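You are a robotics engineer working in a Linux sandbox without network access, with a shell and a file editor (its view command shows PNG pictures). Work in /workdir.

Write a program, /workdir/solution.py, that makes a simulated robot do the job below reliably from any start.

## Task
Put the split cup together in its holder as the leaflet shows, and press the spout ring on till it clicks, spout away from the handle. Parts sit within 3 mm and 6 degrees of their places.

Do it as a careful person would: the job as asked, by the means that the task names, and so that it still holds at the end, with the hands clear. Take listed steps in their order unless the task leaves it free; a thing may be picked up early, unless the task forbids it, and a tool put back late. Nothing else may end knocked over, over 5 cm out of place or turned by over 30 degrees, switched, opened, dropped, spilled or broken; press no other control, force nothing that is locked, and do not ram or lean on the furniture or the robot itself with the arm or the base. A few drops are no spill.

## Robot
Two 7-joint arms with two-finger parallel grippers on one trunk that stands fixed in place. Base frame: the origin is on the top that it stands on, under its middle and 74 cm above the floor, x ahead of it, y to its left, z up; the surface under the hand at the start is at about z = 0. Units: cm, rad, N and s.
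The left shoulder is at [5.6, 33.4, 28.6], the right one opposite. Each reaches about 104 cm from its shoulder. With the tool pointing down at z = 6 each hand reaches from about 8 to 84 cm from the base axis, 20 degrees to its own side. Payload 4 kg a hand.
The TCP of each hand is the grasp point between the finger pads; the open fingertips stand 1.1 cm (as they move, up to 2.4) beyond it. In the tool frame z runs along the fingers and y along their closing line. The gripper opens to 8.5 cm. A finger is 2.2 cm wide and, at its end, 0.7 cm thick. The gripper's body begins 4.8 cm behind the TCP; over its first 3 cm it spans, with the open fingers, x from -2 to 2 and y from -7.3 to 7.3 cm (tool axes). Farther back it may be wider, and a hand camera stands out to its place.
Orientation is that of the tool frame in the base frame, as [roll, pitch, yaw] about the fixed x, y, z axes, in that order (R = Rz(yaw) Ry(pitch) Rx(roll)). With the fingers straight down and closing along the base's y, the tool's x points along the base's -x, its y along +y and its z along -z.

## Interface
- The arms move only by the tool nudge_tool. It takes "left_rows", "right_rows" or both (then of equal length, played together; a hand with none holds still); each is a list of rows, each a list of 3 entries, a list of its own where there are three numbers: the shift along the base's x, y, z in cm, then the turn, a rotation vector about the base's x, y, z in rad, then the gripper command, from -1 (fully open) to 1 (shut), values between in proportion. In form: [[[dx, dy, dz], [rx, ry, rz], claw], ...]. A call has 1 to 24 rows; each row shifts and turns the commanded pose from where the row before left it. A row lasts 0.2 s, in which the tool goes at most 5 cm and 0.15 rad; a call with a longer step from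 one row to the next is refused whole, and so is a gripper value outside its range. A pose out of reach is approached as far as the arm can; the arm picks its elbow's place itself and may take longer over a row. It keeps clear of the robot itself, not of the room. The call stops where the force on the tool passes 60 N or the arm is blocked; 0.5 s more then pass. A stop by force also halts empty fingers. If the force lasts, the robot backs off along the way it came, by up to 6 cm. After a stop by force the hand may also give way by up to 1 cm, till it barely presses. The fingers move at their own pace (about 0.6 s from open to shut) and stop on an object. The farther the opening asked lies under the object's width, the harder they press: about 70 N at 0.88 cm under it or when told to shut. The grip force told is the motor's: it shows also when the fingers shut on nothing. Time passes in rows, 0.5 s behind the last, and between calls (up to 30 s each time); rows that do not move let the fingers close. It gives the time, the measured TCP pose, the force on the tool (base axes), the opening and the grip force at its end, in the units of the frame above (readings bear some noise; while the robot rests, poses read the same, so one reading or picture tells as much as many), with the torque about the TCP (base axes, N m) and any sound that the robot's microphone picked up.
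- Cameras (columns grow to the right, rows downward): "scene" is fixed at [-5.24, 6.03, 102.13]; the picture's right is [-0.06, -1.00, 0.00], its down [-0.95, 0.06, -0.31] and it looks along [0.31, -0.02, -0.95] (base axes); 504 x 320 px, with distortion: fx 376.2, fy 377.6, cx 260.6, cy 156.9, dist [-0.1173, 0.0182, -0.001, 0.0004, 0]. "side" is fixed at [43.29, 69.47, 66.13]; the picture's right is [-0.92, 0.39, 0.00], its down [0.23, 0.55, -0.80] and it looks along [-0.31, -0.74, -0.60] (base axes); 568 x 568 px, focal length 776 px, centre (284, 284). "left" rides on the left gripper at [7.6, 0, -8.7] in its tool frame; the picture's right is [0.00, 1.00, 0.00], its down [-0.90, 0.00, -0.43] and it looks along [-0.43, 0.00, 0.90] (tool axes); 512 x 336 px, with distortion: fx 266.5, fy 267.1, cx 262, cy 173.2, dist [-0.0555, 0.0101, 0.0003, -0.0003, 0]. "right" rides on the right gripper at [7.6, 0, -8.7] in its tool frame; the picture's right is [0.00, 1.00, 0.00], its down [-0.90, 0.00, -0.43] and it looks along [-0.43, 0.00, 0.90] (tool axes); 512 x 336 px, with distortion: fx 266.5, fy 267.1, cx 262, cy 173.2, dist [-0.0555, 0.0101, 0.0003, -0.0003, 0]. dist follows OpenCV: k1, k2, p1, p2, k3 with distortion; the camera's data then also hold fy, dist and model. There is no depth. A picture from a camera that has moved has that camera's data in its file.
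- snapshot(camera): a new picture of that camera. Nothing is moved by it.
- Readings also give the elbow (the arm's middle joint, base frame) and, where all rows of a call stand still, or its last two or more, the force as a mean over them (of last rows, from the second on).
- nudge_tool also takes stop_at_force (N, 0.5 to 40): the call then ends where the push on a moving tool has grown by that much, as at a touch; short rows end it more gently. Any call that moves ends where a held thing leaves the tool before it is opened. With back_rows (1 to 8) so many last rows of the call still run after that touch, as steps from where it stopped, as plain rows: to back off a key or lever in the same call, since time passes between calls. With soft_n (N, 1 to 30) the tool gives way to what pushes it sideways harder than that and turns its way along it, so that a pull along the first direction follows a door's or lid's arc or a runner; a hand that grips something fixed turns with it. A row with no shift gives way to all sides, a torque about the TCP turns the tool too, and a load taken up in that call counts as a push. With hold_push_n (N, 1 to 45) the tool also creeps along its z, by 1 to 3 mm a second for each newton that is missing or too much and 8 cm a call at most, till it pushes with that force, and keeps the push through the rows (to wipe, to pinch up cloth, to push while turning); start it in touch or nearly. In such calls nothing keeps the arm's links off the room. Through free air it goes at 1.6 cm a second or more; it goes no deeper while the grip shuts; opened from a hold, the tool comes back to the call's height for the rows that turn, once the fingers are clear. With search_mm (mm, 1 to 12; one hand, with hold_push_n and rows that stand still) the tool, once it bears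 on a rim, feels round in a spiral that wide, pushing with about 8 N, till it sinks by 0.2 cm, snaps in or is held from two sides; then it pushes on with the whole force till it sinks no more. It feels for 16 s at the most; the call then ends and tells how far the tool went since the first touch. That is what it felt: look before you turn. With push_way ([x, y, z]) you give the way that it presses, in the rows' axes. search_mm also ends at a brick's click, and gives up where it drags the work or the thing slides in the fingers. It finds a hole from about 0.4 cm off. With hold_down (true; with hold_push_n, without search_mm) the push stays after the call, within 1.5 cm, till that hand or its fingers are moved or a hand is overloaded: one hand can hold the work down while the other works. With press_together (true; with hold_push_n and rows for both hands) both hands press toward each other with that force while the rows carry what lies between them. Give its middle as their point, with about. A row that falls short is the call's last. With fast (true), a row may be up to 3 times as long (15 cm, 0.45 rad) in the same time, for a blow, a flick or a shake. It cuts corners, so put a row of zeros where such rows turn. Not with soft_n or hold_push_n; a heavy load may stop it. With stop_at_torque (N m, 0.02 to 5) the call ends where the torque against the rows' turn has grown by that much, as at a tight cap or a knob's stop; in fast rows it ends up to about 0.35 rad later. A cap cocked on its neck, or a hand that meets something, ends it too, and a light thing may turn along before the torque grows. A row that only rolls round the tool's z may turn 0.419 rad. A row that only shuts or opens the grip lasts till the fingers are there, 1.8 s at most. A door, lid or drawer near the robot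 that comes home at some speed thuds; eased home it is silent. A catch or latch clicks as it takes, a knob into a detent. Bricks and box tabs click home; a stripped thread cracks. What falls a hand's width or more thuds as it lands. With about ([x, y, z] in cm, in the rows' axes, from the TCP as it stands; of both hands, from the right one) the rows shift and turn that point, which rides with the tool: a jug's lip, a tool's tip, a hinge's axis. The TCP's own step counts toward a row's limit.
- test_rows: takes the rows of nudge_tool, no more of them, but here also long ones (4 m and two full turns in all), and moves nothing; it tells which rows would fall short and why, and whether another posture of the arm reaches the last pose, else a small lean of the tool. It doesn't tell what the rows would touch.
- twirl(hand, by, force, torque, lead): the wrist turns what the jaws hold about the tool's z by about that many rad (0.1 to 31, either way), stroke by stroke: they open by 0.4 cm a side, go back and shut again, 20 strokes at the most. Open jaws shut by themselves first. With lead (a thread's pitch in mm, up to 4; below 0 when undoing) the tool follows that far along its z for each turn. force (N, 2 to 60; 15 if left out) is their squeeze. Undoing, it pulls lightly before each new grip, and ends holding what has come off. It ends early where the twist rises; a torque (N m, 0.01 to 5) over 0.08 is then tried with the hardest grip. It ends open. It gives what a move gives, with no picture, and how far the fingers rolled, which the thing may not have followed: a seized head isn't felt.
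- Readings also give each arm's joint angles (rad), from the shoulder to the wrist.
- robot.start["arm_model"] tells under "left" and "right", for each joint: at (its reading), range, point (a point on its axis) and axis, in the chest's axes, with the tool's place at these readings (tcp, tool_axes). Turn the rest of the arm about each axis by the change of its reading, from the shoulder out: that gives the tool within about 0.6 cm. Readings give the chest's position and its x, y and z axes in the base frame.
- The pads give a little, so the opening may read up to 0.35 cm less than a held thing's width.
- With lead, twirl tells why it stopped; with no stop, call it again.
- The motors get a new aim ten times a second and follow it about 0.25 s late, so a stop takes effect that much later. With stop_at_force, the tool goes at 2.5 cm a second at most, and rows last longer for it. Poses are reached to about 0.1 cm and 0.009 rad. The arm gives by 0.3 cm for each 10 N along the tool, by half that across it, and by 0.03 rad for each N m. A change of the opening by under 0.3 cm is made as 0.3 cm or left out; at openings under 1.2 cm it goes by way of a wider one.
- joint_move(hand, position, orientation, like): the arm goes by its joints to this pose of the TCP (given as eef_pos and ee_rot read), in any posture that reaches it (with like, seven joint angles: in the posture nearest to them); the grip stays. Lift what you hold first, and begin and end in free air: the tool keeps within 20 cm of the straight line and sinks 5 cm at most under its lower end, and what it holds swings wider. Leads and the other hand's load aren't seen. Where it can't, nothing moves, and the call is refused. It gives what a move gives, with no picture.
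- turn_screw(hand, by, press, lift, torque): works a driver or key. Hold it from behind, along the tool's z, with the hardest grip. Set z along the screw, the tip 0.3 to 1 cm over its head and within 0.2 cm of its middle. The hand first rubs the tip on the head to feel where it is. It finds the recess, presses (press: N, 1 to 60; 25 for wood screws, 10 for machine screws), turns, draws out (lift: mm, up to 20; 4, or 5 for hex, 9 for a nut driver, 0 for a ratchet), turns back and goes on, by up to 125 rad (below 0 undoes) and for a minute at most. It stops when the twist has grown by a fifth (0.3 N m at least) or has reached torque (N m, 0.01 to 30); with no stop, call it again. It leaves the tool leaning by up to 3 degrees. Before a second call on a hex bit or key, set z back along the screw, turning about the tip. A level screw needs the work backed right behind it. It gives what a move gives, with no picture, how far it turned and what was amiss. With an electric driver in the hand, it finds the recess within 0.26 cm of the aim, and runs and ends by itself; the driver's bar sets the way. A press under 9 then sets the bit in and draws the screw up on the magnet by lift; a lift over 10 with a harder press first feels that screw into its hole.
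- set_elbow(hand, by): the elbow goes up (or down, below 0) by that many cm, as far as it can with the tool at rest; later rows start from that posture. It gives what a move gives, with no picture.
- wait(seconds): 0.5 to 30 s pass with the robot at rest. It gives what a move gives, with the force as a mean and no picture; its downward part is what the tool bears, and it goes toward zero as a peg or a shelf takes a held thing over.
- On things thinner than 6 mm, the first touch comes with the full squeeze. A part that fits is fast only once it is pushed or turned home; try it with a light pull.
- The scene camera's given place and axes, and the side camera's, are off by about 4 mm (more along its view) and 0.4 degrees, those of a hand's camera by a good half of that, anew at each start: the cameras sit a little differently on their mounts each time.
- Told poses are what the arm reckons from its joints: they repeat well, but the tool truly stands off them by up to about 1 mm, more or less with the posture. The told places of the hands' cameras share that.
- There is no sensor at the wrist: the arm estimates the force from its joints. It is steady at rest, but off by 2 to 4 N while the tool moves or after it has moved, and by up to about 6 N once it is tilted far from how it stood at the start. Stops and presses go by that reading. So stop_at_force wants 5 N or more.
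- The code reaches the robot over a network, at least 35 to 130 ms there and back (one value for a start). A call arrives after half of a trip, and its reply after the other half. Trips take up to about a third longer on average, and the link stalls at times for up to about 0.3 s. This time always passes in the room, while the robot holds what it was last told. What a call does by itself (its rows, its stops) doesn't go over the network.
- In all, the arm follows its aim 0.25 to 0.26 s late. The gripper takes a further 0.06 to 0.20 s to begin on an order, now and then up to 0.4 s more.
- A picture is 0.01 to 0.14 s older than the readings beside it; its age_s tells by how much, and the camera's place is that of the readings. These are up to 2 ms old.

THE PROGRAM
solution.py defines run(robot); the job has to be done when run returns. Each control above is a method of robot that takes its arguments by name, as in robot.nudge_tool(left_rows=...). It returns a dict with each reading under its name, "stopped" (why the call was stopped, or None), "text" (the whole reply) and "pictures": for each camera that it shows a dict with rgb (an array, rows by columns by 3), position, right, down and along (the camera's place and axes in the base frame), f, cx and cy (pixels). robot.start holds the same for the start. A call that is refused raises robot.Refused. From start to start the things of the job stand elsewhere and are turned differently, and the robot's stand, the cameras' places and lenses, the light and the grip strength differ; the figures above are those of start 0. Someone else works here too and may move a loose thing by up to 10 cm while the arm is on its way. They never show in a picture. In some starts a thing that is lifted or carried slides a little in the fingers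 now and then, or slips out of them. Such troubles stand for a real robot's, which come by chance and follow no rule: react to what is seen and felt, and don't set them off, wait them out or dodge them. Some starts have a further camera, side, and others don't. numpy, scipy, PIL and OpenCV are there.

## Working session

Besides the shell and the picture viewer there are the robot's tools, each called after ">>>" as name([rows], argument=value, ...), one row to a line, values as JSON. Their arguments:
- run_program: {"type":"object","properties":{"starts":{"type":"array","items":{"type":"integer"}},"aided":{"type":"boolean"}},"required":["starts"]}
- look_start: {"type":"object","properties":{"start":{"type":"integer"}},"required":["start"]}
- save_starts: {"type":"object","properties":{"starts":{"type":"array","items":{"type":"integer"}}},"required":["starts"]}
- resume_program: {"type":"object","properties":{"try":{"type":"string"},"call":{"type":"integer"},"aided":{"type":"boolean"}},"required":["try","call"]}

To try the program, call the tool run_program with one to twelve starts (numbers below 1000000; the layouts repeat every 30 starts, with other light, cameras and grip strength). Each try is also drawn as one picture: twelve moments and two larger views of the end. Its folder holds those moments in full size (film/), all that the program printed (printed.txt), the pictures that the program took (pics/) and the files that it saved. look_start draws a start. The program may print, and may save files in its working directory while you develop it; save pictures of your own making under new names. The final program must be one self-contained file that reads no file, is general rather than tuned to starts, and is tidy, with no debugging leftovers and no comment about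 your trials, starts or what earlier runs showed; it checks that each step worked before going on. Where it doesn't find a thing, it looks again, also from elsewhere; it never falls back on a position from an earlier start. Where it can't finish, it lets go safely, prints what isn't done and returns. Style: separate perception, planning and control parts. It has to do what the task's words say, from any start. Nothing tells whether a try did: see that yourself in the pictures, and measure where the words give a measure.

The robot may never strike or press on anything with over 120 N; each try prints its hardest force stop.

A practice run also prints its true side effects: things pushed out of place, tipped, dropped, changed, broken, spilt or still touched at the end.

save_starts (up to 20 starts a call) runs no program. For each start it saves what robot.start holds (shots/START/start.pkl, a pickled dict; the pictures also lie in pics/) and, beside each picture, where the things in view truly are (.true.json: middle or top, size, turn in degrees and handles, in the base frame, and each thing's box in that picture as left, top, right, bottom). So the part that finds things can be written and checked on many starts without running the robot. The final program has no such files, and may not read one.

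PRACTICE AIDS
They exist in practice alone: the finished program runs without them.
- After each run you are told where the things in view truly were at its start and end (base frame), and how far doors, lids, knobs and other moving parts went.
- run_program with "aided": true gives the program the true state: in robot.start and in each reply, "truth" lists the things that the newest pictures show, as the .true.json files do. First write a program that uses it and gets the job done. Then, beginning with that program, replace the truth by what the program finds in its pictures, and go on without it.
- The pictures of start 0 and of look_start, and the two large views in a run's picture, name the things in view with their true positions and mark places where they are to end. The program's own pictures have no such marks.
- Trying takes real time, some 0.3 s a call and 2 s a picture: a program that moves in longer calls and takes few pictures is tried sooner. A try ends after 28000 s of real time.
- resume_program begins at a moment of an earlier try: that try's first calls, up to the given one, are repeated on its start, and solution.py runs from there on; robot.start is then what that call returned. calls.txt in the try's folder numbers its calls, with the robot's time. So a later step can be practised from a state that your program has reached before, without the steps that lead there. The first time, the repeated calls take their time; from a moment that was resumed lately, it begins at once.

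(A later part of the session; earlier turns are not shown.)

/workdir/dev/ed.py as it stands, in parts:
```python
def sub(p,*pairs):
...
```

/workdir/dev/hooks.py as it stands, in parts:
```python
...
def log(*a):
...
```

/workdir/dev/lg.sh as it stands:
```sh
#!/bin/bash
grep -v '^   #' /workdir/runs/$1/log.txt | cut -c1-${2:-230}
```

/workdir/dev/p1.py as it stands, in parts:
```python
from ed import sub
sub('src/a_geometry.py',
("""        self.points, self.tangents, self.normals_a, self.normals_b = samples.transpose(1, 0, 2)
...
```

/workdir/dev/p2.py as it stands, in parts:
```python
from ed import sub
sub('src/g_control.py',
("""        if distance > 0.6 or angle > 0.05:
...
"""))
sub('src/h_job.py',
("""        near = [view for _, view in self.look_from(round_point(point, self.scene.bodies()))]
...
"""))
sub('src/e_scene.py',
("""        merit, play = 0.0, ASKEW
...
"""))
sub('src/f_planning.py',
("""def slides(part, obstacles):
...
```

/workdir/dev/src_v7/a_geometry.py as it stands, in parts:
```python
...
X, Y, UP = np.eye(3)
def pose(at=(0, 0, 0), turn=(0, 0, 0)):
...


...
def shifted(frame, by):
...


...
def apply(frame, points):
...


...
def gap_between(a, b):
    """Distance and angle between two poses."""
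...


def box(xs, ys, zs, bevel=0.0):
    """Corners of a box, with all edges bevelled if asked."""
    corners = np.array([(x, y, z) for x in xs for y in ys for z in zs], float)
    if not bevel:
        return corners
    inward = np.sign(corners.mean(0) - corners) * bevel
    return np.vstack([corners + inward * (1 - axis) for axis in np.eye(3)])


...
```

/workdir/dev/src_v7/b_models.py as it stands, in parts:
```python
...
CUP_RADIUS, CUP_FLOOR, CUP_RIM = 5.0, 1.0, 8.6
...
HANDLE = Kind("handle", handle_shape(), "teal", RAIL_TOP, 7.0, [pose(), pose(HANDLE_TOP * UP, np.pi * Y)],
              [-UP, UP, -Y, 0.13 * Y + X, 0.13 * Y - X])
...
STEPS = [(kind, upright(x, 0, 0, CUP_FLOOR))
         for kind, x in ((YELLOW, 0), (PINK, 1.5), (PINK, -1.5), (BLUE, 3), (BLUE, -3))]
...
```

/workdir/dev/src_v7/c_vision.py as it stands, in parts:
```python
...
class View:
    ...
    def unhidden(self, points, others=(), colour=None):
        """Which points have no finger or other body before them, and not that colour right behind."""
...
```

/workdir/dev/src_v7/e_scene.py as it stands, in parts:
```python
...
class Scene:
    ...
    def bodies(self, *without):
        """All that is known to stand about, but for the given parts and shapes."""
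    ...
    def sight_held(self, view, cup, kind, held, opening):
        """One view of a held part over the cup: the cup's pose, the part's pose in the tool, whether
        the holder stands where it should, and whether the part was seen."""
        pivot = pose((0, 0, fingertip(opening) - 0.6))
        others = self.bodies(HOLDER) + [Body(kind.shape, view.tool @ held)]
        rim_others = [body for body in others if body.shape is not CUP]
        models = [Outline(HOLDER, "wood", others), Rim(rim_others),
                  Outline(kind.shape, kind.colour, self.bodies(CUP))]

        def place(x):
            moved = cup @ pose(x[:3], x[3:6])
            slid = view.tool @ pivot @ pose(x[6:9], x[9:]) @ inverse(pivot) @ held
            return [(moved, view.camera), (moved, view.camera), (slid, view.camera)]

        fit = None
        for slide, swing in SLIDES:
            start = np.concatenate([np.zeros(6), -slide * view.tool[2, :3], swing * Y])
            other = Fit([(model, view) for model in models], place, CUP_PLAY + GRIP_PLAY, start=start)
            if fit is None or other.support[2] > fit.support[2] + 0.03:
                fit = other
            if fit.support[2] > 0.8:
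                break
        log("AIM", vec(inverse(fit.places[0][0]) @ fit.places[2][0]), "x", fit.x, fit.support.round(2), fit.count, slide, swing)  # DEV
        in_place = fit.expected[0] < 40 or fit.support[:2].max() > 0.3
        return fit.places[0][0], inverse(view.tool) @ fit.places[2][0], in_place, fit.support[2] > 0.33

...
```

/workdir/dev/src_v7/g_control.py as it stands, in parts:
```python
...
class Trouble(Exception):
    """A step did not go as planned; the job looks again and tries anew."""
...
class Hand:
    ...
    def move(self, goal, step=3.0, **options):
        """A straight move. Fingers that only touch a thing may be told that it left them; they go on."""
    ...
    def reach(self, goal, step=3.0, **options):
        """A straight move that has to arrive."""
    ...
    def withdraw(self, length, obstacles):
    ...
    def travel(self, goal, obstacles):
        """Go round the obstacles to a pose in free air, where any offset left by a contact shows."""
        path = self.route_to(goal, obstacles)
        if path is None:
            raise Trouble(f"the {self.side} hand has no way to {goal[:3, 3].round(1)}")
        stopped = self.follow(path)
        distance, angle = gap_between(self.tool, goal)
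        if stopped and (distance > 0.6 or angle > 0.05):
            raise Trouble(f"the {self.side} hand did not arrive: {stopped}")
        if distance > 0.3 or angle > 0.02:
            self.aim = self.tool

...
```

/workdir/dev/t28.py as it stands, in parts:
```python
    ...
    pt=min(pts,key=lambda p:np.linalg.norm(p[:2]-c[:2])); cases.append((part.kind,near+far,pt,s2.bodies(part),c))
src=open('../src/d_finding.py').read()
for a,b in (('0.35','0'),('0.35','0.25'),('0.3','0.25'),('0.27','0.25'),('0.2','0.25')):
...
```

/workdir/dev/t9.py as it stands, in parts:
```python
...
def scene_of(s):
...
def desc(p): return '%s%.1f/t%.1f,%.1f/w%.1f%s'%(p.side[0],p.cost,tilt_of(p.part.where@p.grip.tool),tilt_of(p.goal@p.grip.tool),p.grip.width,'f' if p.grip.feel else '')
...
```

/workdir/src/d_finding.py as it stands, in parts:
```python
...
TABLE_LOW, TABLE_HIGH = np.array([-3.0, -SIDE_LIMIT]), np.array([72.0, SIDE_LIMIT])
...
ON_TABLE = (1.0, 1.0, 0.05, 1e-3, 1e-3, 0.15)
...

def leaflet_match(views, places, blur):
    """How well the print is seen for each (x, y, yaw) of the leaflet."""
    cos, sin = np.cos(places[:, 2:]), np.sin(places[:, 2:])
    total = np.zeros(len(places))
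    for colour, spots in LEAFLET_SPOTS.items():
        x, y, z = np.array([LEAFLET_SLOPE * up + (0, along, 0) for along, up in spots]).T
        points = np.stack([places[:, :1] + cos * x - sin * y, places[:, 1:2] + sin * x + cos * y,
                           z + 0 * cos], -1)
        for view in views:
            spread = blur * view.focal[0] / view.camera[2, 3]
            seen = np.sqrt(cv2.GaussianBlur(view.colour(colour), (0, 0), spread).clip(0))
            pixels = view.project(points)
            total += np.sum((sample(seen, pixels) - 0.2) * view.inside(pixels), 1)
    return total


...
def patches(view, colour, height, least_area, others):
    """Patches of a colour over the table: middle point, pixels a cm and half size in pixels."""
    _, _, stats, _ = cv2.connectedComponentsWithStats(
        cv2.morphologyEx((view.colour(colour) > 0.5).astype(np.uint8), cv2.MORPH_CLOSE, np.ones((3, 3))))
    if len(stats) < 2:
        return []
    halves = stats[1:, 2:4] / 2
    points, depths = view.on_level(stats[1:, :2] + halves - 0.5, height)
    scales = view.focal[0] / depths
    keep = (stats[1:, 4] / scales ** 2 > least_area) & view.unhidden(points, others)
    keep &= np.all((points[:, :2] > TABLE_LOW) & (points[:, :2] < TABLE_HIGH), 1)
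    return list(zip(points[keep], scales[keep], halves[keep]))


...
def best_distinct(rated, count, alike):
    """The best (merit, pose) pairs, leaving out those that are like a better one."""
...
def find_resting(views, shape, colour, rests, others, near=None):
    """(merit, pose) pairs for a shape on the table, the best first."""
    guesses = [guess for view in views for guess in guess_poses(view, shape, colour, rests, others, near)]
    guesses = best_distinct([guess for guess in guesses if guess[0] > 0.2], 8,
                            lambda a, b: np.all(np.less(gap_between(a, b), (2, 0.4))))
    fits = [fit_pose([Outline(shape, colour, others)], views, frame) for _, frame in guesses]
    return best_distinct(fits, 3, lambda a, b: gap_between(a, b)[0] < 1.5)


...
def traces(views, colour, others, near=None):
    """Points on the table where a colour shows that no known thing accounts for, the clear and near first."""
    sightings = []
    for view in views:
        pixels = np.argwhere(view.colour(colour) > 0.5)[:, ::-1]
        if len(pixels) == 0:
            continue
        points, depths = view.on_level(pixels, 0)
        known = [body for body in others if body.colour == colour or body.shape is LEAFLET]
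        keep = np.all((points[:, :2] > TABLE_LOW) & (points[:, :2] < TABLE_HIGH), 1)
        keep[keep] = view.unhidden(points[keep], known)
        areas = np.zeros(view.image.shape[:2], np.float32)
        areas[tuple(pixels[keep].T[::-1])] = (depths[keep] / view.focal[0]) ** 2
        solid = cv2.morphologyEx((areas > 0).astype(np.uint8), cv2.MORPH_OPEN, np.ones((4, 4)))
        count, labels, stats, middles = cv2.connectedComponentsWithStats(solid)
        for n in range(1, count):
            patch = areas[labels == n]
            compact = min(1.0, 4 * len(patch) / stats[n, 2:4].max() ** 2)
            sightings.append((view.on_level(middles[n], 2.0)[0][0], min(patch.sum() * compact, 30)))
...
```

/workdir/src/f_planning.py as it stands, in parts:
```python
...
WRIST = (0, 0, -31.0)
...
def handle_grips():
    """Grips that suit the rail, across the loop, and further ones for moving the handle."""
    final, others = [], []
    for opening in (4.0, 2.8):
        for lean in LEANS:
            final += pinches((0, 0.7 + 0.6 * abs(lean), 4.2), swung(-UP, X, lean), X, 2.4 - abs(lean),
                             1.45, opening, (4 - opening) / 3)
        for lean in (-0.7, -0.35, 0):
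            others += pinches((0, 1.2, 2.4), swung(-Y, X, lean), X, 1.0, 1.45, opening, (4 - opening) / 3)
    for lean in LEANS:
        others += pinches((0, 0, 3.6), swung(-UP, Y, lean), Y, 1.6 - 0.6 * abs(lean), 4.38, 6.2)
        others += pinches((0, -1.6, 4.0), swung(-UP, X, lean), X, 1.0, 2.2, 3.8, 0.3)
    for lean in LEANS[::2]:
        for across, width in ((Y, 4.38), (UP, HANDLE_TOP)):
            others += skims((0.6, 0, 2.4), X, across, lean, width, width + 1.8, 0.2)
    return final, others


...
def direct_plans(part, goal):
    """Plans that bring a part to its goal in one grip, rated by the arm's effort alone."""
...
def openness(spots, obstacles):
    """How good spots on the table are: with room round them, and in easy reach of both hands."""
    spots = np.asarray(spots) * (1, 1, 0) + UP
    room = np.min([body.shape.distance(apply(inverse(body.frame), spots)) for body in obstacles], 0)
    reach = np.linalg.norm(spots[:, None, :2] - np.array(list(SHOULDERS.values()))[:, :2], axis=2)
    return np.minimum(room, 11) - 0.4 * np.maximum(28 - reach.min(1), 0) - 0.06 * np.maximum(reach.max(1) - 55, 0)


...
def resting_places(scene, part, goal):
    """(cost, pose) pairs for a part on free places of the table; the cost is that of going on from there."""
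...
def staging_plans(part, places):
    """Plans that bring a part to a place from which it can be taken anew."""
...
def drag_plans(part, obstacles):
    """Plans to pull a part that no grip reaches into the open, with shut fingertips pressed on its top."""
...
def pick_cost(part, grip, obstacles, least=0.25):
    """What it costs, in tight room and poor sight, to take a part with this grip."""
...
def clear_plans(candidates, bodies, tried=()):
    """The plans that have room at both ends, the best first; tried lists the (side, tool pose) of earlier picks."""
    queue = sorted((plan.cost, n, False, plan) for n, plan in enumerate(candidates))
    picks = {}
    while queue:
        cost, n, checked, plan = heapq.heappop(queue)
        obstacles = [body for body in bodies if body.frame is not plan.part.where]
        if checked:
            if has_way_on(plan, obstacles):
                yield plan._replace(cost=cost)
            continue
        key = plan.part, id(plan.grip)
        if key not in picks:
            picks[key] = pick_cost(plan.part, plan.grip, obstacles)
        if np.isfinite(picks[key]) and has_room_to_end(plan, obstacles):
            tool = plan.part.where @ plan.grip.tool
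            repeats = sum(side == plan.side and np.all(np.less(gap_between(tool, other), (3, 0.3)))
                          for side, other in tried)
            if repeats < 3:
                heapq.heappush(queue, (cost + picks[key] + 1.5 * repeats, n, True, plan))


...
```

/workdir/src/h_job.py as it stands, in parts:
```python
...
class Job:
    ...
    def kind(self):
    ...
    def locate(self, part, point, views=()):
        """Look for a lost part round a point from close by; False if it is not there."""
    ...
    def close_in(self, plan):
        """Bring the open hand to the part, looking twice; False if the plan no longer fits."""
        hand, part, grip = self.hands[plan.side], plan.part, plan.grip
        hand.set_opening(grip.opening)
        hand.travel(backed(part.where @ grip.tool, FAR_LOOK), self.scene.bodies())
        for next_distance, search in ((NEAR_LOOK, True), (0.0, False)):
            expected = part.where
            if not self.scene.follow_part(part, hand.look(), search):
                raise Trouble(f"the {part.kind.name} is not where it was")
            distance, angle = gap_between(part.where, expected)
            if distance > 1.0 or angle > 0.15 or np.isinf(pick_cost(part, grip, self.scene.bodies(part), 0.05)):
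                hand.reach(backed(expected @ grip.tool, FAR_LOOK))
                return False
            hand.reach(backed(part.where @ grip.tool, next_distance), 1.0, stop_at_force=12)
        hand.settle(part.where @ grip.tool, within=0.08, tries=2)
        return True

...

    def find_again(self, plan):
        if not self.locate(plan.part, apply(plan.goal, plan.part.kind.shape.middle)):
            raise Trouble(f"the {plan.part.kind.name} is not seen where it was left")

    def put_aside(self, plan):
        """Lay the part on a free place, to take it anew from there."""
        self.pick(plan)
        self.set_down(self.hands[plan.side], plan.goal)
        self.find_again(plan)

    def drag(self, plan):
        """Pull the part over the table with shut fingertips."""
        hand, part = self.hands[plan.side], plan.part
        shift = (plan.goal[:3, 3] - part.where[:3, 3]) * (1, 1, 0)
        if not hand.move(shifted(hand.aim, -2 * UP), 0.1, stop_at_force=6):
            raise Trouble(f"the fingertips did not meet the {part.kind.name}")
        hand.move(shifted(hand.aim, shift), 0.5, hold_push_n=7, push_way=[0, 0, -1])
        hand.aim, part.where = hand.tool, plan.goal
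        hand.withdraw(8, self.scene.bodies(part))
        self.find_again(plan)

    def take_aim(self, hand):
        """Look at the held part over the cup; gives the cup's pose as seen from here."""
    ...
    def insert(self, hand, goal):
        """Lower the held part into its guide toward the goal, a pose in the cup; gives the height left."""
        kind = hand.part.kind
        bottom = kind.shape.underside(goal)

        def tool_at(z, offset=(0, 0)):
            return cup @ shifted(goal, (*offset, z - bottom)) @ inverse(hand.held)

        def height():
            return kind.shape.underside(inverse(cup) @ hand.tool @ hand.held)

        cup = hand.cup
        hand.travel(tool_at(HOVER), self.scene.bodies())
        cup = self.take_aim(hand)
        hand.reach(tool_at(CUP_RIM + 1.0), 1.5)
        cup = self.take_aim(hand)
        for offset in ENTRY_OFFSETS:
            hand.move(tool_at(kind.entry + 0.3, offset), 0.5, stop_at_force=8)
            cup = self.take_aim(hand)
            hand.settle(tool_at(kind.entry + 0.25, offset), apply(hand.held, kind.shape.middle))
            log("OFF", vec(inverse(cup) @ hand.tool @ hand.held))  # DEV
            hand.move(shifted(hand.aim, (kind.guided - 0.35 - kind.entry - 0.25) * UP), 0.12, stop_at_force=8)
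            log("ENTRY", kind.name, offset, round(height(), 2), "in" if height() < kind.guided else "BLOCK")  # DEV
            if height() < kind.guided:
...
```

```bash
cd /workdir; cat > /tmp/e.py <<'EOF'
from ed import sub
sub('src/e_scene.py',('in_place, fit.support[2] > 0.33','in_place, fit.support[2] > 0.42'))
sub('src/h_job.py',
('''        """Lower the held part into its guide toward the goal, a pose in the cup; gives the height left."""''',
'''        """Lower the held part into its guide toward the goal, a pose in the cup; gives the height left.
        A part that is seen to have slid in the fingers is lifted and lined up anew."""'''),
('''            hand.move(tool_at(kind.entry + 0.3, offset), 0.5, stop_at_force=8)
            cup = self.take_aim(hand)
''','''            for _ in range(3):
                lined_up = tool_at(kind.entry + 0.3, offset)
                hand.move(lined_up, 0.5, stop_at_force=8)
                cup = self.take_aim(hand)
                if alike(lined_up, tool_at(kind.entry + 0.3, offset), 0.35, 0.04):
                    break
                log("RELINE")  # DEV
                hand.reach(shifted(hand.aim, 1.0 * UP), 0.5)
                hand.reach(tool_at(CUP_RIM + 1.0), 0.5)
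            else:
                raise Trouble(f"the {kind.name} does not stay put in the fingers")
'''),
('''            distance, angle = gap_between(part.where, expected)
            if distance > 1.0 or angle > 0.15 or np.isinf(pick_cost(part, grip, self.scene.bodies(part), 0.05)):
''','''            room = np.isfinite(pick_cost(part, grip, self.scene.bodies(part), 0.05))
            if not (room and are_close(part.where, expected, 1.0, 0.15)):
'''),
('if alike(lined_up','if are_close(lined_up'))
sub('src/a_geometry.py',('''def box(xs, ys''','''def are_close(a, b, distance, angle):
    return bool(np.all(np.less(gap_between(a, b), (distance, angle))))


def box(xs, ys'''))
sub('src/d_finding.py',
('''    guesses = best_distinct([guess for guess in guesses if guess[0] > 0.2], 8,
                            lambda a, b: np.all(np.less(gap_between(a, b), (2, 0.4))))
''','''    guesses = best_distinct([guess for guess in guesses if guess[0] > 0.2], 8, lambda a, b: are_close(a, b, 2, 0.4))
'''),
('''        keep = np.all((points[:, :2] > TABLE_LOW) & (points[:, :2] < TABLE_HIGH), 1)
        keep[keep]''','''        keep = on_table(points)
        if near is not None:
            keep |= np.linalg.norm((points - near)[:, :2], axis=1) < 10
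        keep[keep]'''),
('''    keep = (stats[1:, 4] / scales ** 2 > least_area) & view.unhidden(points, others)
    keep &= np.all((points[:, :2] > TABLE_LOW) & (points[:, :2] < TABLE_HIGH), 1)
''','''    keep = (stats[1:, 4] / scales ** 2 > least_area) & view.unhidden(points, others) & on_table(points)
'''),
('''def leaflet_match(''','''def on_table(points):
    return np.all((points[:, :2] > TABLE_LOW) & (points[:, :2] < TABLE_HIGH), 1)


def leaflet_match('''))
sub('src/g_control.py',
('''        distance, angle = gap_between(self.tool, goal)
        if stopped and (distance > 0.6 or angle > 0.05):''','''        if stopped and not are_close(self.tool, goal, 0.6, 0.05):'''),
('''        if distance > 0.3 or angle > 0.02:''','''        if not are_close(self.tool, goal, 0.3, 0.02):'''))
sub('src/f_planning.py',
('''            repeats = sum(side == plan.side and np.all(np.less(gap_between(tool, other), (3, 0.3)))
                          for side, other in tried)
''','''            repeats = sum(side == plan.side and are_close(tool, other, 3, 0.3) for side, other in tried)
'''),
('''    """How good spots on the table are: with room round them, and in easy reach of both hands."""''',
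'''    """How good spots on the table are: with room round them, before the robot and in easy reach of both hands."""'''),
('''    return np.minimum(room, 11) - 0.4 * np.maximum(28 - reach.min(1), 0) - 0.06 * np.maximum(reach.max(1) - 55, 0)
''','''    faults = np.maximum([28 - reach.min(1), reach.max(1) - 55, 8 - spots[:, 0]], 0)
    return np.minimum(room, 11) - (0.4, 0.06, 0.9) @ faults
'''),
('for lean in (-0.7, -0.35, 0):','for lean in (-0.7, -0.52, -0.35, -0.17, 0):'))
EOF
PYTHONPATH=dev python3 /tmp/e.py; cat > dev/t29.py <<'EOF'
from t9 import *
for at,rv in (((-0.61,-25.48,2.25),(-18.05,-118.94,116.81)),((-1.55,-29.84,2.16),(-88.95,14.15,-13.74)),((-0.29,-24.72,0.88),(78.27,67.12,-86.26)),((-5.67,-24.47,0.87),(-82.85,-55.16,-75.05))):
    sc=scene_of(28); ps=sc.parts
    for k in range(5): ps[k].where=sc.cup@STEPS[k][1]
    p=ps[5]; p.where=pose(at,np.radians(rv)); p.play=ON_TABLE; goal=sc.cup@STEPS[5][1]; t=time.time()
    print(apply(p.where,HANDLE.shape.middle).round(1))
    for name,c in (('direct',lambda:direct_plans(p,goal)),('stage',lambda:staging_plans(p,resting_places(sc,p,goal))),('drag',lambda:drag_plans(p,sc.bodies(p)))):
        print('  ',name,[desc(q)+str(apply(q.goal,HANDLE.shape.middle).round()[:2])+'w'+str(apply(q.part.where@q.grip.tool,WRIST).round()) for q in islice(clear_plans(c(),sc.bodies()),3)],round(time.time()-t,1))
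EOF
cd dev; python3 t29.py
```

```text
[ -1.3 -27.8   2.2]
   direct [] 0.0
   stage ['l7.9/t0.8,0.9/w4.8f[ 48. -26.]w[-24. -21.  26.]'] 4.2
   drag ['l-14.1/t0.4,0.4/w0.0[  8. -18.]w[-16. -28.  35.]', 'l-14.1/t0.4,0.4/w0.0[  8. -18.]w[-14. -20.  35.]', 'l-13.9/t0.4,0.4/w0.0[  8. -18.]w[-14. -22.  36.]'] 6.9
[ -0.8 -27.6   2.2]
   direct [] 0.0
   stage ['l7.9/t0.8,0.9/w4.8f[ 48. -26.]w[-23. -20.  26.]'] 4.2
   drag ['l-14.0/t0.4,0.4/w0.0[ 10. -17.]w[-15. -28.  35.]', 'l-13.7/t0.4,0.4/w0.0[ 10. -17.]w[-15. -26.  36.]', 'l-13.7/t0.4,0.4/w0.0[ 10. -17.]w[-15. -26.  36.]'] 6.6
[ -1.  -27.    0.9]
   direct [] 0.0
   stage ['l8.0/t0.7,0.9/w4.8f[ 48. -26.]w[-20. -21.  27.]', 'r8.1/t0.7,0.9/w4.8f[ 48. -27.]w[-20. -21.  27.]'] 5.0
   drag ['l-13.6/t0.4,0.4/w0.0[  9. -17.]w[-16. -25.  33.]', 'l-13.6/t0.4,0.4/w0.0[  9. -17.]w[-16. -25.  33.]', 'l-13.5/t0.4,0.4/w0.0[  9. -17.]w[-14. -22.  33.]'] 7.6
[ -5.  -22.2   0.9]
   direct [] 0.0
   stage ['l8.0/t0.7,0.9/w4.8f[ 48. -26.]w[-25. -17.  27.]', 'r8.0/t0.7,0.9/w4.8f[ 48. -27.]w[-25. -17.  27.]'] 5.6
   drag ['l-7.4/t0.4,0.4/w0.0[  8. -19.]w[-18. -17.  33.]', 'l-7.4/t0.4,0.4/w0.0[  8. -19.]w[-18. -17.  33.]', 'l-7.3/t0.4,0.4/w0.0[  8. -19.]w[-20. -15.  34.]'] 8.1
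```

```bash
cd /workdir; cat > /tmp/e.py <<'EOF'
from ed import sub
sub('src/h_job.py',
('''        """Pull the part over the table with shut fingertips."""''','''        """Pull the part over the table with shut fingertips; it may lag behind them."""'''),
('''        hand.withdraw(8, self.scene.bodies(part))
        self.find_again(plan)''','''        hand.withdraw(8, self.scene.bodies(part))
        self.find_again(part, shifted(plan.goal, -0.35 * shift))'''),
('''    def find_again(self, plan):
        if not self.locate(plan.part, apply(plan.goal, plan.part.kind.shape.middle)):
            raise Trouble(f"the {plan.part.kind.name} is not seen where it was left")''',
'''    def find_again(self, part, frame):
        if not self.locate(part, apply(frame, part.kind.shape.middle)):
            raise Trouble(f"the {part.kind.name} is not seen where it was left")'''),
('''plan.goal)
        self.find_again(plan)''','''plan.goal)
        self.find_again(plan.part, plan.goal)'''),
('''        else:
            self.find_again(plan)''','''        else:
            self.find_again(part, plan.goal)'''))
EOF
PYTHONPATH=dev python3 /tmp/e.py; grep -n "find_again" src/h_job.py; dev/build.sh; cd dev;  python3 t9.py $(seq 0 29) > /tmp/t9_new.txt; grep -c NONE /tmp/t9_new.txt; diff <(sed 's/ [0-9.]*$//' /tmp/t9_old.txt | head -30) <(sed 's/ [0-9.]*$//' /tmp/t9_new.txt) | grep '^>'
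```

```text
205:    def find_again(self, part, frame):
213:        self.find_again(plan.part, plan.goal)
224:        self.find_again(part, shifted(plan.goal, -0.35 * shift))
290:            self.find_again(part, plan.goal)
2187 solution.py
0
> 2 r0.2/t0.2,0.2/w2.4 r0.3/t0.2,0.2/w2.4 r0.7/t0.2,0.2/w2.4 r0.7/t0.4,0.4/w2.4 r1.1/t0.4,0.4/w2.4 Sr2.4/t0.4,0.4/w4.4[ 36 -30   2]>r0.0/t0.0,0.0/w1.4 l0.4/t0.0,0.0/w0.4
> 8 r0.0/t0.0,0.0/w2.4 r0.0/t0.0,0.0/w2.4 r0.2/t0.2,0.2/w2.4 r0.2/t0.2,0.2/w2.4 r0.2/t0.2,0.2/w2.4 l0.0/t0.0,0.0/w1.4 l0.6/t0.0,0.0/w0.4
> 13 l0.2/t0.2,0.2/w2.4 r0.2/t0.2,0.2/w2.4 l0.3/t0.2,0.2/w2.4 l0.6/t0.4,0.4/w2.4 r0.8/t0.4,0.4/w2.4 Sr0.2/t0.2,0.2/w4.4[ 52 -30   2]>r0.0/t0.0,0.0/w1.4 l0.2/t0.0,0.0/w0.4
> 19 l0.0/t0.0,0.0/w2.4 l0.0/t0.0,0.0/w2.4 l0.0/t0.0,0.0/w2.4 l0.2/t0.2,0.2/w2.4 l0.0/t0.0,0.0/w2.4 r0.2/t0.2,0.2/w1.4 r0.2/t0.0,0.0/w0.4
> 28 r0.0/t0.0,0.0/w2.4 r0.0/t0.0,0.0/w2.4 r0.1/t0.0,0.0/w2.4 r0.2/t0.2,0.2/w2.4 r0.2/t0.2,0.2/w2.4 l0.7/t0.4,0.4/w1.4 r0.4/t0.2,0.2/w0.4
```

>>> run_program(starts=[328,309,300,301,303,305,307,310,314,315,316,317])

```text
start 328: the program ran to its end; ended at 490 s after 294 calls; force stops 0; side effects: none; picture: runs/035_start328/film.png
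truly, at the start (base frame, cm): medium divider middle [21.7, 18.0, 5.4], turned -168.0 degrees; narrow divider middle [15.4, 16.7, 5.4], turned -168.0 degrees; wide divider middle [24.8, 18.7, 5.4], turned -168.0 degrees; medium divider middle [27.9, 19.3, 5.4], turned -168.0 degrees; narrow divider middle [18.5, 17.4, 5.4], turned -168.0 degrees; cup handle middle [3.0, -19.4, 2.4], turned 144.0 degrees; spout ring middle [26.2, -20.9, 1.2], turned -124.0 degrees; cup leaflet middle [48.4, 7.3, 13.3], turned -85.0 degrees; split cup middle [20.0, -0.6, 4.6], turned -180.0 degrees; divider rack middle [21.7, 18.0, 1.3], turned -78.0 degrees
truly, at the end (base frame, cm): medium divider middle [18.5, 0.0, 5.8], turned 180.0 degrees; narrow divider middle [23.0, 0.0, 5.8], turned 180.0 degrees; wide divider middle [20.1, 0.0, 5.8], turned 180.0 degrees; medium divider middle [21.6, 0.0, 5.8], turned 180.0 degrees; narrow divider middle [17.1, 0.0, 5.8], turned 180.0 degrees; cup handle middle [20.0, -7.3, 5.2], turned 179.0 degrees; spout ring middle [20.0, 0.8, 9.0], turned -178.0 degrees
The cup is assembled.

start 309: the program ran to its end; ended at 461 s after 297 calls; force stops 0; side effects: none; picture: runs/035_start309/film.png
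truly, at the start (base frame, cm): medium divider middle [23.1, 29.7, 5.4], turned -161.0 degrees; narrow divider middle [17.1, 27.7, 5.4], turned -161.0 degrees; wide divider middle [26.1, 30.7, 5.4], turned -161.0 degrees; medium divider middle [29.2, 31.8, 5.4], turned -161.0 degrees; narrow divider middle [20.1, 28.7, 5.4], turned -161.0 degrees; cup handle middle [22.4, -8.2, 2.4], turned -81.0 degrees; spout ring middle [31.3, -27.4, 1.2], turned 41.0 degrees; cup leaflet middle [48.2, 9.7, 13.3], turned -82.0 degrees; split cup middle [25.0, 4.4, 4.6], turned -180.0 degrees; divider rack middle [23.1, 29.7, 1.3], turned -71.0 degrees
truly, at the end (base frame, cm): medium divider middle [23.5, 5.0, 5.8], turned 180.0 degrees; narrow divider middle [22.0, 5.1, 5.8], turned 180.0 degrees; wide divider middle [25.0, 5.0, 5.8], turned 180.0 degrees; medium divider middle [26.5, 5.0, 5.8], turned 179.0 degrees; narrow divider middle [28.0, 5.0, 5.8], turned 180.0 degrees; cup handle middle [24.9, -2.3, 5.2], turned 180.0 degrees; spout ring middle [25.0, 5.8, 9.0], turned -180.0 degrees; divider rack middle [23.1, 29.7, 1.3], turned -71.0 degrees
The cup is assembled.

start 300: the program ran to its end; ended at 480 s after 296 calls; force stops 0; side effects: none; picture: runs/035_start300/film.png
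truly, at the start (base frame, cm): medium divider middle [27.1, 17.3, 5.4], turned 179.0 degrees; narrow divider middle [20.7, 17.4, 5.4], turned 179.0 degrees; wide divider middle [30.3, 17.2, 5.4], turned 179.0 degrees; medium divider middle [33.5, 17.2, 5.4], turned 179.0 degrees; narrow divider middle [23.9, 17.3, 5.4], turned 179.0 degrees; cup handle middle [11.8, 12.8, 2.4], turned 138.0 degrees; spout ring middle [22.5, -22.2, 1.2], turned -128.0 degrees; cup leaflet middle [48.9, 4.7, 13.3], turned -95.0 degrees; split cup middle [20.0, -0.6, 4.6], turned -180.0 degrees; divider rack middle [27.1, 17.3, 1.3], turned -91.0 degrees
truly, at the end (base frame, cm): medium divider middle [21.4, 0.0, 5.8], turned 0.0 degrees; narrow divider middle [17.0, 0.0, 5.8], turned -180.0 degrees; wide divider middle [20.0, 0.0, 5.8], turned -180.0 degrees; medium divider middle [18.5, 0.0, 5.8], turned -180.0 degrees; narrow divider middle [22.9, -0.1, 5.8], turned 0.0 degrees; cup handle middle [19.9, -7.3, 5.2], turned 180.0 degrees; spout ring middle [20.0, 0.8, 9.0], turned -180.0 degrees; divider rack middle [27.1, 17.3, 1.3], turned -91.0 degrees
The cup is assembled.

start 301: the program ran to its end; ended at 740 s after 464 calls; force stops 0; side effects: none; picture: runs/035_start301/film.png
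truly, at the start (base frame, cm): medium divider middle [30.9, 25.6, 5.4], turned 154.0 degrees; narrow divider middle [25.2, 28.5, 5.4], turned 154.0 degrees; wide divider middle [33.8, 24.2, 5.4], turned 154.0 degrees; medium divider middle [36.6, 22.8, 5.4], turned 154.0 degrees; narrow divider middle [28.0, 27.1, 5.4], turned 154.0 degrees; cup handle middle [31.2, -5.1, 2.4], turned -61.0 degrees; spout ring middle [16.9, -22.3, 1.2], turned -10.0 degrees; split cup middle [35.0, 4.4, 4.6], turned -180.0 degrees; cup leaflet middle [59.9, -6.0, 13.3], turned -78.0 degrees; divider rack middle [30.9, 25.6, 1.3], turned -116.0 degrees
truly, at the end (base frame, cm): medium divider middle [33.5, 5.0, 5.8], turned 180.0 degrees; narrow divider middle [38.0, 4.9, 5.8], turned 180.0 degrees; wide divider middle [35.1, 4.9, 5.8], turned 180.0 degrees; medium divider middle [36.5, 5.0, 5.8], turned 180.0 degrees; narrow divider middle [32.0, 5.0, 5.8], turned 180.0 degrees; cup handle middle [35.0, -2.3, 5.2], turned 180.0 degrees; spout ring middle [35.0, 5.8, 9.0], turned 180.0 degrees; divider rack middle [30.9, 25.6, 1.3], turned -116.0 degrees
Trouble: the handle slipped out of the fingers.
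Trouble: the spout ring slipped out of the fingers.
The cup is assembled.

start 303: the program ran to its end; ended at 426 s after 283 calls; force stops 0; side effects: none; picture: runs/035_start303/film.png
truly, at the start (base frame, cm): medium divider middle [44.1, 18.9, 5.4], turned -178.0 degrees; narrow divider middle [37.7, 18.7, 5.4], turned -178.0 degrees; wide divider middle [47.3, 19.0, 5.4], turned -178.0 degrees; medium divider middle [50.5, 19.1, 5.4], turned -178.0 degrees; narrow divider middle [40.9, 18.8, 5.4], turned -178.0 degrees; cup handle middle [28.9, 11.6, 2.4], turned 164.0 degrees; spout ring middle [22.8, -19.0, 1.2], turned -96.0 degrees; divider rack middle [44.1, 18.9, 1.3], turned -88.0 degrees; split cup middle [35.0, -5.6, 4.6], turned -180.0 degrees; cup leaflet middle [60.3, -14.6, 13.3], turned -86.0 degrees
truly, at the end (base frame, cm): medium divider middle [36.5, -5.0, 5.8], turned 180.0 degrees; narrow divider middle [37.9, -5.0, 5.8], turned 180.0 degrees; wide divider middle [34.9, -5.0, 5.8], turned 180.0 degrees; medium divider middle [33.5, -5.0, 5.8], turned 180.0 degrees; narrow divider middle [32.0, -4.9, 5.8], turned 180.0 degrees; cup handle middle [34.9, -12.3, 5.2], turned 180.0 degrees; spout ring middle [35.0, -4.2, 9.0], turned 180.0 degrees; divider rack middle [44.1, 18.9, 1.3], turned -88.0 degrees
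The cup is assembled.

start 305: the program ran to its end; ended at 461 s after 287 calls; force stops 0; side effects: none; picture: runs/035_start305/film.png
truly, at the start (base frame, cm): medium divider middle [25.8, 23.2, 5.4], turned -179.0 degrees; narrow divider middle [19.4, 23.1, 5.4], turned -179.0 degrees; wide divider middle [29.0, 23.2, 5.4], turned -179.0 degrees; medium divider middle [32.2, 23.3, 5.4], turned -179.0 degrees; narrow divider middle [22.6, 23.1, 5.4], turned -179.0 degrees; cup handle middle [39.8, -5.8, 2.4], turned -153.0 degrees; spout ring middle [11.1, -18.6, 1.2], turned -6.0 degrees; split cup middle [30.0, -0.6, 4.6], turned -180.0 degrees; cup leaflet middle [54.4, 7.5, 13.3], turned -90.0 degrees; divider rack middle [25.8, 23.2, 1.3], turned -89.0 degrees
truly, at the end (base frame, cm): medium divider middle [28.6, 0.0, 5.8], turned -180.0 degrees; narrow divider middle [33.0, 0.1, 5.8], turned -180.0 degrees; wide divider middle [30.1, 0.0, 5.8], turned -180.0 degrees; medium divider middle [31.5, 0.1, 5.8], turned -180.0 degrees; narrow divider middle [27.0, 0.1, 5.8], turned 0.0 degrees; cup handle middle [30.0, -7.2, 5.2], turned -180.0 degrees; spout ring middle [30.0, 0.9, 9.0], turned -180.0 degrees; divider rack middle [25.9, 23.2, 1.3], turned -89.0 degrees
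The cup is assembled.

start 307: the program ran to its end; ended at 440 s after 298 calls; force stops 0; side effects: none; picture: runs/035_start307/film.png
truly, at the start (base frame, cm): medium divider middle [34.0, 24.2, 5.4], turned 146.0 degrees; narrow divider middle [28.7, 27.7, 5.4], turned 146.0 degrees; wide divider middle [36.7, 22.4, 5.4], turned 146.0 degrees; medium divider middle [39.3, 20.6, 5.4], turned 146.0 degrees; narrow divider middle [31.4, 26.0, 5.4], turned 146.0 degrees; cup handle middle [32.2, -14.4, 2.4], turned 31.0 degrees; spout ring middle [29.0, -28.6, 1.2], turned 136.0 degrees; cup leaflet middle [58.5, 0.0, 13.3], turned -92.0 degrees; divider rack middle [34.0, 24.2, 1.3], turned -124.0 degrees; split cup middle [35.0, 4.4, 4.6], turned -180.0 degrees
truly, at the end (base frame, cm): medium divider middle [36.5, 5.0, 5.8], turned -180.0 degrees; narrow divider middle [38.0, 5.0, 5.8], turned -180.0 degrees; wide divider middle [35.0, 4.9, 5.8], turned -180.0 degrees; medium divider middle [33.5, 4.9, 5.8], turned -180.0 degrees; narrow divider middle [32.0, 4.9, 5.8], turned -179.0 degrees; cup handle middle [35.1, -2.3, 5.2], turned -180.0 degrees; spout ring middle [35.0, 5.8, 9.0], turned -180.0 degrees; divider rack middle [34.0, 24.2, 1.3], turned -124.0 degrees
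The cup is assembled.

start 310: the program ran to its end; ended at 432 s after 286 calls; force stops 0; side effects: none; picture: runs/035_start310/film.png
truly, at the start (base frame, cm): medium divider middle [32.3, 20.8, 5.4], turned -177.0 degrees; narrow divider middle [25.9, 20.4, 5.4], turned -177.0 degrees; wide divider middle [35.5, 20.9, 5.4], turned -177.0 degrees; medium divider middle [38.7, 21.1, 5.4], turned -177.0 degrees; narrow divider middle [29.1, 20.6, 5.4], turned -177.0 degrees; cup handle middle [41.7, 5.8, 2.4], turned 153.0 degrees; spout ring middle [25.2, -23.3, 1.2], turned 18.0 degrees; cup leaflet middle [55.9, 2.4, 13.3], turned -90.0 degrees; split cup middle [25.0, 4.4, 4.6], turned -180.0 degrees; divider rack middle [32.3, 20.8, 1.3], turned -87.0 degrees
truly, at the end (base frame, cm): medium divider middle [23.5, 5.0, 5.8], turned -179.0 degrees; narrow divider middle [28.0, 5.0, 5.8], turned -180.0 degrees; wide divider middle [25.0, 5.0, 5.8], turned -180.0 degrees; medium divider middle [26.5, 5.1, 5.8], turned -179.0 degrees; narrow divider middle [22.0, 5.0, 5.8], turned -179.0 degrees; cup handle middle [25.1, -2.3, 5.2], turned -179.0 degrees; spout ring middle [25.0, 5.8, 9.0], turned -180.0 degrees; divider rack middle [32.3, 20.8, 1.3], turned -87.0 degrees
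The cup is assembled.

start 314: the program ran to its end; ended at 441 s after 288 calls; force stops 0; side effects: none; picture: runs/035_start314/film.png
truly, at the start (base frame, cm): medium divider middle [28.3, 12.3, 5.4], turned 150.0 degrees; narrow divider middle [22.7, 15.5, 5.4], turned 150.0 degrees; wide divider middle [31.1, 10.8, 5.4], turned 150.0 degrees; medium divider middle [33.9, 9.2, 5.4], turned 150.0 degrees; narrow divider middle [25.5, 13.9, 5.4], turned 150.0 degrees; cup handle middle [46.4, -14.2, 2.4], turned 34.0 degrees; spout ring middle [16.0, -12.0, 1.2], turned -179.0 degrees; split cup middle [35.0, -5.6, 4.6], turned -180.0 degrees; cup leaflet middle [64.7, -5.3, 13.3], turned -87.0 degrees; divider rack middle [28.3, 12.3, 1.3], turned -120.0 degrees
truly, at the end (base frame, cm): medium divider middle [33.5, -4.9, 5.8], turned 180.0 degrees; narrow divider middle [38.0, -5.0, 5.8], turned 180.0 degrees; wide divider middle [35.0, -5.0, 5.8], turned 180.0 degrees; medium divider middle [36.5, -4.9, 5.8], turned 180.0 degrees; narrow divider middle [32.0, -5.0, 5.8], turned 180.0 degrees; cup handle middle [34.9, -12.2, 5.2], turned 180.0 degrees; spout ring middle [35.0, -4.1, 9.0], turned -180.0 degrees
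The cup is assembled.

start 315: the program ran to its end; ended at 495 s after 308 calls; force stops 0; side effects: none; picture: runs/035_start315/film.png
truly, at the start (base frame, cm): medium divider middle [22.1, 26.4, 5.4], turned -180.0 degrees; narrow divider middle [15.7, 26.3, 5.4], turned -180.0 degrees; wide divider middle [25.3, 26.4, 5.4], turned -180.0 degrees; medium divider middle [28.5, 26.4, 5.4], turned -180.0 degrees; narrow divider middle [18.9, 26.4, 5.4], turned -180.0 degrees; cup handle middle [41.5, 4.1, 2.4], turned -176.0 degrees; spout ring middle [35.5, -16.3, 1.2], turned -28.0 degrees; split cup middle [30.0, 4.4, 4.6], turned -180.0 degrees; cup leaflet middle [55.3, 0.7, 13.3], turned -90.0 degrees; divider rack middle [22.1, 26.4, 1.3], turned -90.0 degrees
truly, at the end (base frame, cm): medium divider middle [28.5, 5.1, 5.8], turned 180.0 degrees; narrow divider middle [26.9, 5.0, 5.8], turned 0.0 degrees; wide divider middle [30.0, 5.0, 5.8], turned 180.0 degrees; medium divider middle [31.5, 5.0, 5.8], turned 180.0 degrees; narrow divider middle [32.9, 4.9, 5.8], turned 180.0 degrees; cup handle middle [29.9, -2.3, 5.2], turned -180.0 degrees; spout ring middle [30.0, 5.8, 9.0], turned -180.0 degrees; divider rack middle [22.1, 26.4, 1.3], turned -90.0 degrees
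The cup is assembled.

start 316: the program ran to its end; ended at 463 s after 305 calls; force stops 0; side effects: none; picture: runs/035_start316/film.png
truly, at the start (base frame, cm): medium divider middle [25.7, 18.7, 5.4], turned 177.0 degrees; narrow divider middle [19.3, 19.1, 5.4], turned 177.0 degrees; wide divider middle [28.9, 18.5, 5.4], turned 177.0 degrees; medium divider middle [32.1, 18.3, 5.4], turned 177.0 degrees; narrow divider middle [22.5, 18.9, 5.4], turned 177.0 degrees; cup handle middle [20.5, -16.4, 2.4], turned 87.0 degrees; spout ring middle [24.8, -33.8, 1.2], turned -58.0 degrees; cup leaflet middle [50.2, -6.4, 13.3], turned -94.0 degrees; divider rack middle [25.7, 18.7, 1.3], turned -93.0 degrees; split cup middle [25.0, -5.6, 4.6], turned -180.0 degrees
truly, at the end (base frame, cm): medium divider middle [26.5, -5.0, 5.8], turned 0.0 degrees; narrow divider middle [22.1, -4.9, 5.8], turned 180.0 degrees; wide divider middle [25.1, -4.9, 5.8], turned 0.0 degrees; medium divider middle [23.5, -5.0, 5.8], turned 0.0 degrees; narrow divider middle [28.0, -5.0, 5.8], turned 0.0 degrees; cup handle middle [25.0, -12.2, 5.2], turned 180.0 degrees; spout ring middle [25.1, -4.1, 9.0], turned 180.0 degrees; divider rack middle [25.7, 18.7, 1.3], turned -93.0 degrees
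The cup is assembled.

start 317: the program ran to its end; ended at 452 s after 295 calls; force stops 0; side effects: none; picture: runs/035_start317/film.png
truly, at the start (base frame, cm): medium divider middle [23.9, 23.3, 5.4], turned -156.0 degrees; narrow divider middle [18.1, 20.6, 5.4], turned -156.0 degrees; wide divider middle [26.9, 24.6, 5.4], turned -156.0 degrees; medium divider middle [29.8, 25.9, 5.4], turned -156.0 degrees; narrow divider middle [21.0, 22.0, 5.4], turned -156.0 degrees; cup handle middle [27.6, -21.9, 2.4], turned 117.0 degrees; spout ring middle [34.0, -35.8, 1.2], turned -81.0 degrees; cup leaflet middle [55.0, -4.2, 13.3], turned -90.0 degrees; divider rack middle [23.9, 23.3, 1.3], turned -66.0 degrees; split cup middle [25.0, -5.6, 4.6], turned -180.0 degrees
truly, at the end (base frame, cm): medium divider middle [23.5, -5.0, 5.8], turned 0.0 degrees; narrow divider middle [28.1, -5.0, 5.8], turned -180.0 degrees; wide divider middle [25.1, -5.0, 5.8], turned -180.0 degrees; medium divider middle [26.5, -4.9, 5.8], turned -180.0 degrees; narrow divider middle [22.0, -5.0, 5.8], turned 180.0 degrees; cup handle middle [25.0, -12.3, 5.2], turned -180.0 degrees; spout ring middle [25.0, -4.2, 9.0], turned -180.0 degrees; divider rack middle [23.9, 23.3, 1.3], turned -66.0 degrees
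The cup is assembled.
```

```bash
cd /workdir; grep -l -E "leant|RELINE" runs/035*/log.txt; awk '$0 ~ /39[0-9]\.|38[5-9]\.|40[0-5]\./' runs/034_start328/calls.txt | cut -c1-160 | head -14
```

```text
236 385.1 s snapshot
237 388.0 s nudge_tool
238 389.2 s nudge_tool
239 392.4 s nudge_tool
240 395.7 s nudge_tool
241 395.9 s test_rows
242 400.9 s nudge_tool
243 404.4 s joint_move
244 405.6 s nudge_tool
245 405.8 s test_rows
769 1405.1 s nudge_tool
770 1405.3 s test_rows
```

>>> resume_program(try="034_start328", call=243)

```text
start 328: the program ran to its end; ended at 1574 s after 587 calls; force stops 0; side effects: none; picture: runs/036_start328/film.png
truly, at the start (base frame, cm): medium divider middle [21.7, 18.0, 5.4], turned -168.0 degrees; narrow divider middle [15.4, 16.7, 5.4], turned -168.0 degrees; wide divider middle [24.8, 18.7, 5.4], turned -168.0 degrees; medium divider middle [27.9, 19.3, 5.4], turned -168.0 degrees; narrow divider middle [18.5, 17.4, 5.4], turned -168.0 degrees; cup handle middle [3.0, -19.4, 2.4], turned 144.0 degrees; spout ring middle [26.2, -20.9, 1.2], turned -124.0 degrees; cup leaflet middle [48.4, 7.3, 13.3], turned -85.0 degrees; split cup middle [20.0, -0.6, 4.6], turned -180.0 degrees; divider rack middle [21.7, 18.0, 1.3], turned -78.0 degrees
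truly, at the end (base frame, cm): medium divider middle [18.5, 0.0, 5.8], turned -180.0 degrees; narrow divider middle [23.0, -0.1, 5.8], turned 180.0 degrees; wide divider middle [20.0, 0.0, 5.8], turned -180.0 degrees; medium divider middle [21.5, 0.0, 5.8], turned 180.0 degrees; narrow divider middle [17.0, 0.0, 5.8], turned -180.0 degrees; cup handle middle [20.0, -7.3, 5.2], turned 0.0 degrees; spout ring middle [20.0, 0.8, 9.0], turned -180.0 degrees
Trouble: no yellow divider is in sight.
Trouble: the pink divider is not where it was.
Trouble: the handle is not where it was.
Trouble: the spout ring slipped out of the fingers.
The cup is assembled.
```

```bash
cd /workdir; bash dev/lg.sh 036_start328 200 | grep -E '^(PLAN|TROUBLE|FOUND|TRACES|PARKFAIL|RELINE|GRIP)' | head -70; grep -c leant runs/036_start328/log.txt
```

```text
TROUBLE no yellow divider is in sight
TRACES yellow divider [[17.6, -3.1, 2.0], [16.4, 4.8, 2.0], [18.7, 9.5, 2.0]] None
FOUND yellow divider 0.86 [19.9   0.11  0.84 -0.   -0.06 -0.5 ] askew
TRACES pink divider [[18.0, -3.7, 2.0], [18.3, 6.5, 2.0]] None
FOUND pink divider 0.52 [ 18.46   4.11   3.48  -0.01 -95.49 152.02] askew
TRACES pink divider [[20.4, 6.8, 2.0], [20.5, -5.3, 2.0]] None
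FOUND pink divider 0.55 [  20.1    -4.27    4.03  -19.27 -116.95 -118.48] askew
TRACES blue divider [[20.3, -0.0, 2.0], [15.2, 6.7, 2.0], [22.3, 6.9, 2.0], [53.7, 53.5, 2.0], [14.2, -2.6, 2.0]] None
FOUND blue divider 0.77 [  22.98   -0.29    0.93    0.28   -3.79 -179.76] askew
TRACES blue divider [[15.2, 6.7, 2.0], [53.7, 53.5, 2.0], [14.2, -2.6, 2.0]] None
FOUND blue divider 0.64 [16.74  0.41  0.93  1.29  1.07  1.01] askew
PLAN right 15.43 pink divider [ 18.46   4.11   3.48  -0.01 -95.49 152.02] grip 7.5 8.5 1.2 tilt 0.87 0.8 to [ 48.  -26.    0.2]
TROUBLE the pink divider is not where it was
TRACES pink divider [[16.9, 2.1, 2.0], [18.9, -5.9, 2.0], [20.4, 7.2, 2.0]] [18.455  4.112  3.482]
FOUND pink divider 0.79 [21.44  0.12  0.82 -0.02 -0.03 -0.51] askew
TRACES pink divider [[16.4, -3.3, 2.0], [16.9, 6.2, 2.0]] [20.095 -4.267  4.029]
FOUND pink divider 0.68 [18.22  0.54  0.87  2.28  1.32  0.49] askew
TRACES blue divider [[20.3, -0.1, 2.0], [13.9, -2.1, 2.0], [15.1, 6.8, 2.0], [22.3, 7.8, 2.0], [53.7, 53.5, 2.0]] [22.981 -0.294  0.931]
FOUND blue divider 0.77 [  23.02   -0.41    0.93    0.6    -4.22 -179.6 ] askew
TRACES blue divider [[13.9, -2.1, 2.0], [15.1, 6.8, 2.0], [53.7, 53.5, 2.0]] [16.743  0.414  0.925]
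FOUND blue divider 0.58 [  16.68    0.47    0.93   -2.33    2.76 -179.28] askew
PLAN left 0.89 handle [ -1.63 -27.88  -0.01  -0.01   0.   154.42] grip 4.38 6.2 0.0 tilt 0.4 0.4 to [34.  40.   2.4]
TROUBLE the handle is not where it was
TRACES handle [[-1.9, -28.1, 2.0]] [ -1.351 -27.673  -0.001]
FOUND handle 0.81 [  -0.65  -25.45    2.4   -18.19 -119.78  115.78] askew
PLAN left -13.92 handle [  -0.65  -25.45    2.4   -18.19 -119.78  115.78] grip 0.0 0.0 0.0 tilt 0.45 0.45 to [  8.2 -18.2   2.3]
FOUND handle 0.92 [  7.48 -20.27   2.23 -89.85  14.08 -13.52] askew
PLAN right 9.3 handle [  7.48 -20.27   2.23 -89.85  14.08 -13.52] grip 4.8 6.6 1.2 tilt 0.78 0.85 to [ 48.  -26.6   3. ]
GRIP [ 0.02  0.07  1.17 -0.21  0.33 -0.2 ] 4.79 [ 0.1 -2.3  0.9]
FOUND handle 0.76 [ 51.43 -22.73   0.9   43.39 -84.12  53.87] flat
PLAN right 4.27 handle [ 51.43 -22.73   0.9   43.39 -84.12  53.87] grip 4.38 6.18 1.2 tilt 0.81 0.77 to [ 48.  -26.    2.4]
GRIP [-0.1  -0.09  0.92 -0.08 -0.18  0.51] 4.39 [-1.7 -1.7  5.6]
FOUND handle 0.78 [ 47.9  -25.9   -0.08  -0.    -0.   134.78] flat
PLAN right 0.01 handle [ 47.9  -25.9   -0.08  -0.    -0.   134.78] grip 1.45 4.0 0.0 tilt 0.0 0.0 to [20.  -7.2  5.1]
GRIP [ 0.01  0.03 -0.   -0.04 -0.18 -0.04] 1.51 [ 0.  -1.   1.6]
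PLAN right 0.16 spout ring [  26.81  -21.25    0.26   -0.01    0.08 -124.96] grip 0.4 2.2 0.0 tilt 0.2 0.2 to [20.   0.9  9.1]
GRIP [ 0.02  0.03  0.01 -0.21 -0.17  0.19] 0.47 [ 2.  -1.9  2.1]
TROUBLE the spout ring slipped out of the fingers
TRACES spout ring [[29.5, -23.8, 2.0]] [ 30.78 -23.6   22.5 ]
FOUND spout ring 0.66 [  30.25  -24.82   -0.01   -0.02    0.01 -113.38] flat
PLAN right 0.24 spout ring [  30.25  -24.82   -0.01   -0.02    0.01 -113.38] grip 0.4 2.2 0.0 tilt 0.0 0.0 to [20.   0.9  9.1]
GRIP [ 0.   -0.02 -0.05 -0.11 -0.3   0.18] 0.43 [-1.1 -1.2  0.5]
FOUND spout ring 0.78 [  20.05    0.09    7.9    -0.      0.24 -179.73] askew
0
```

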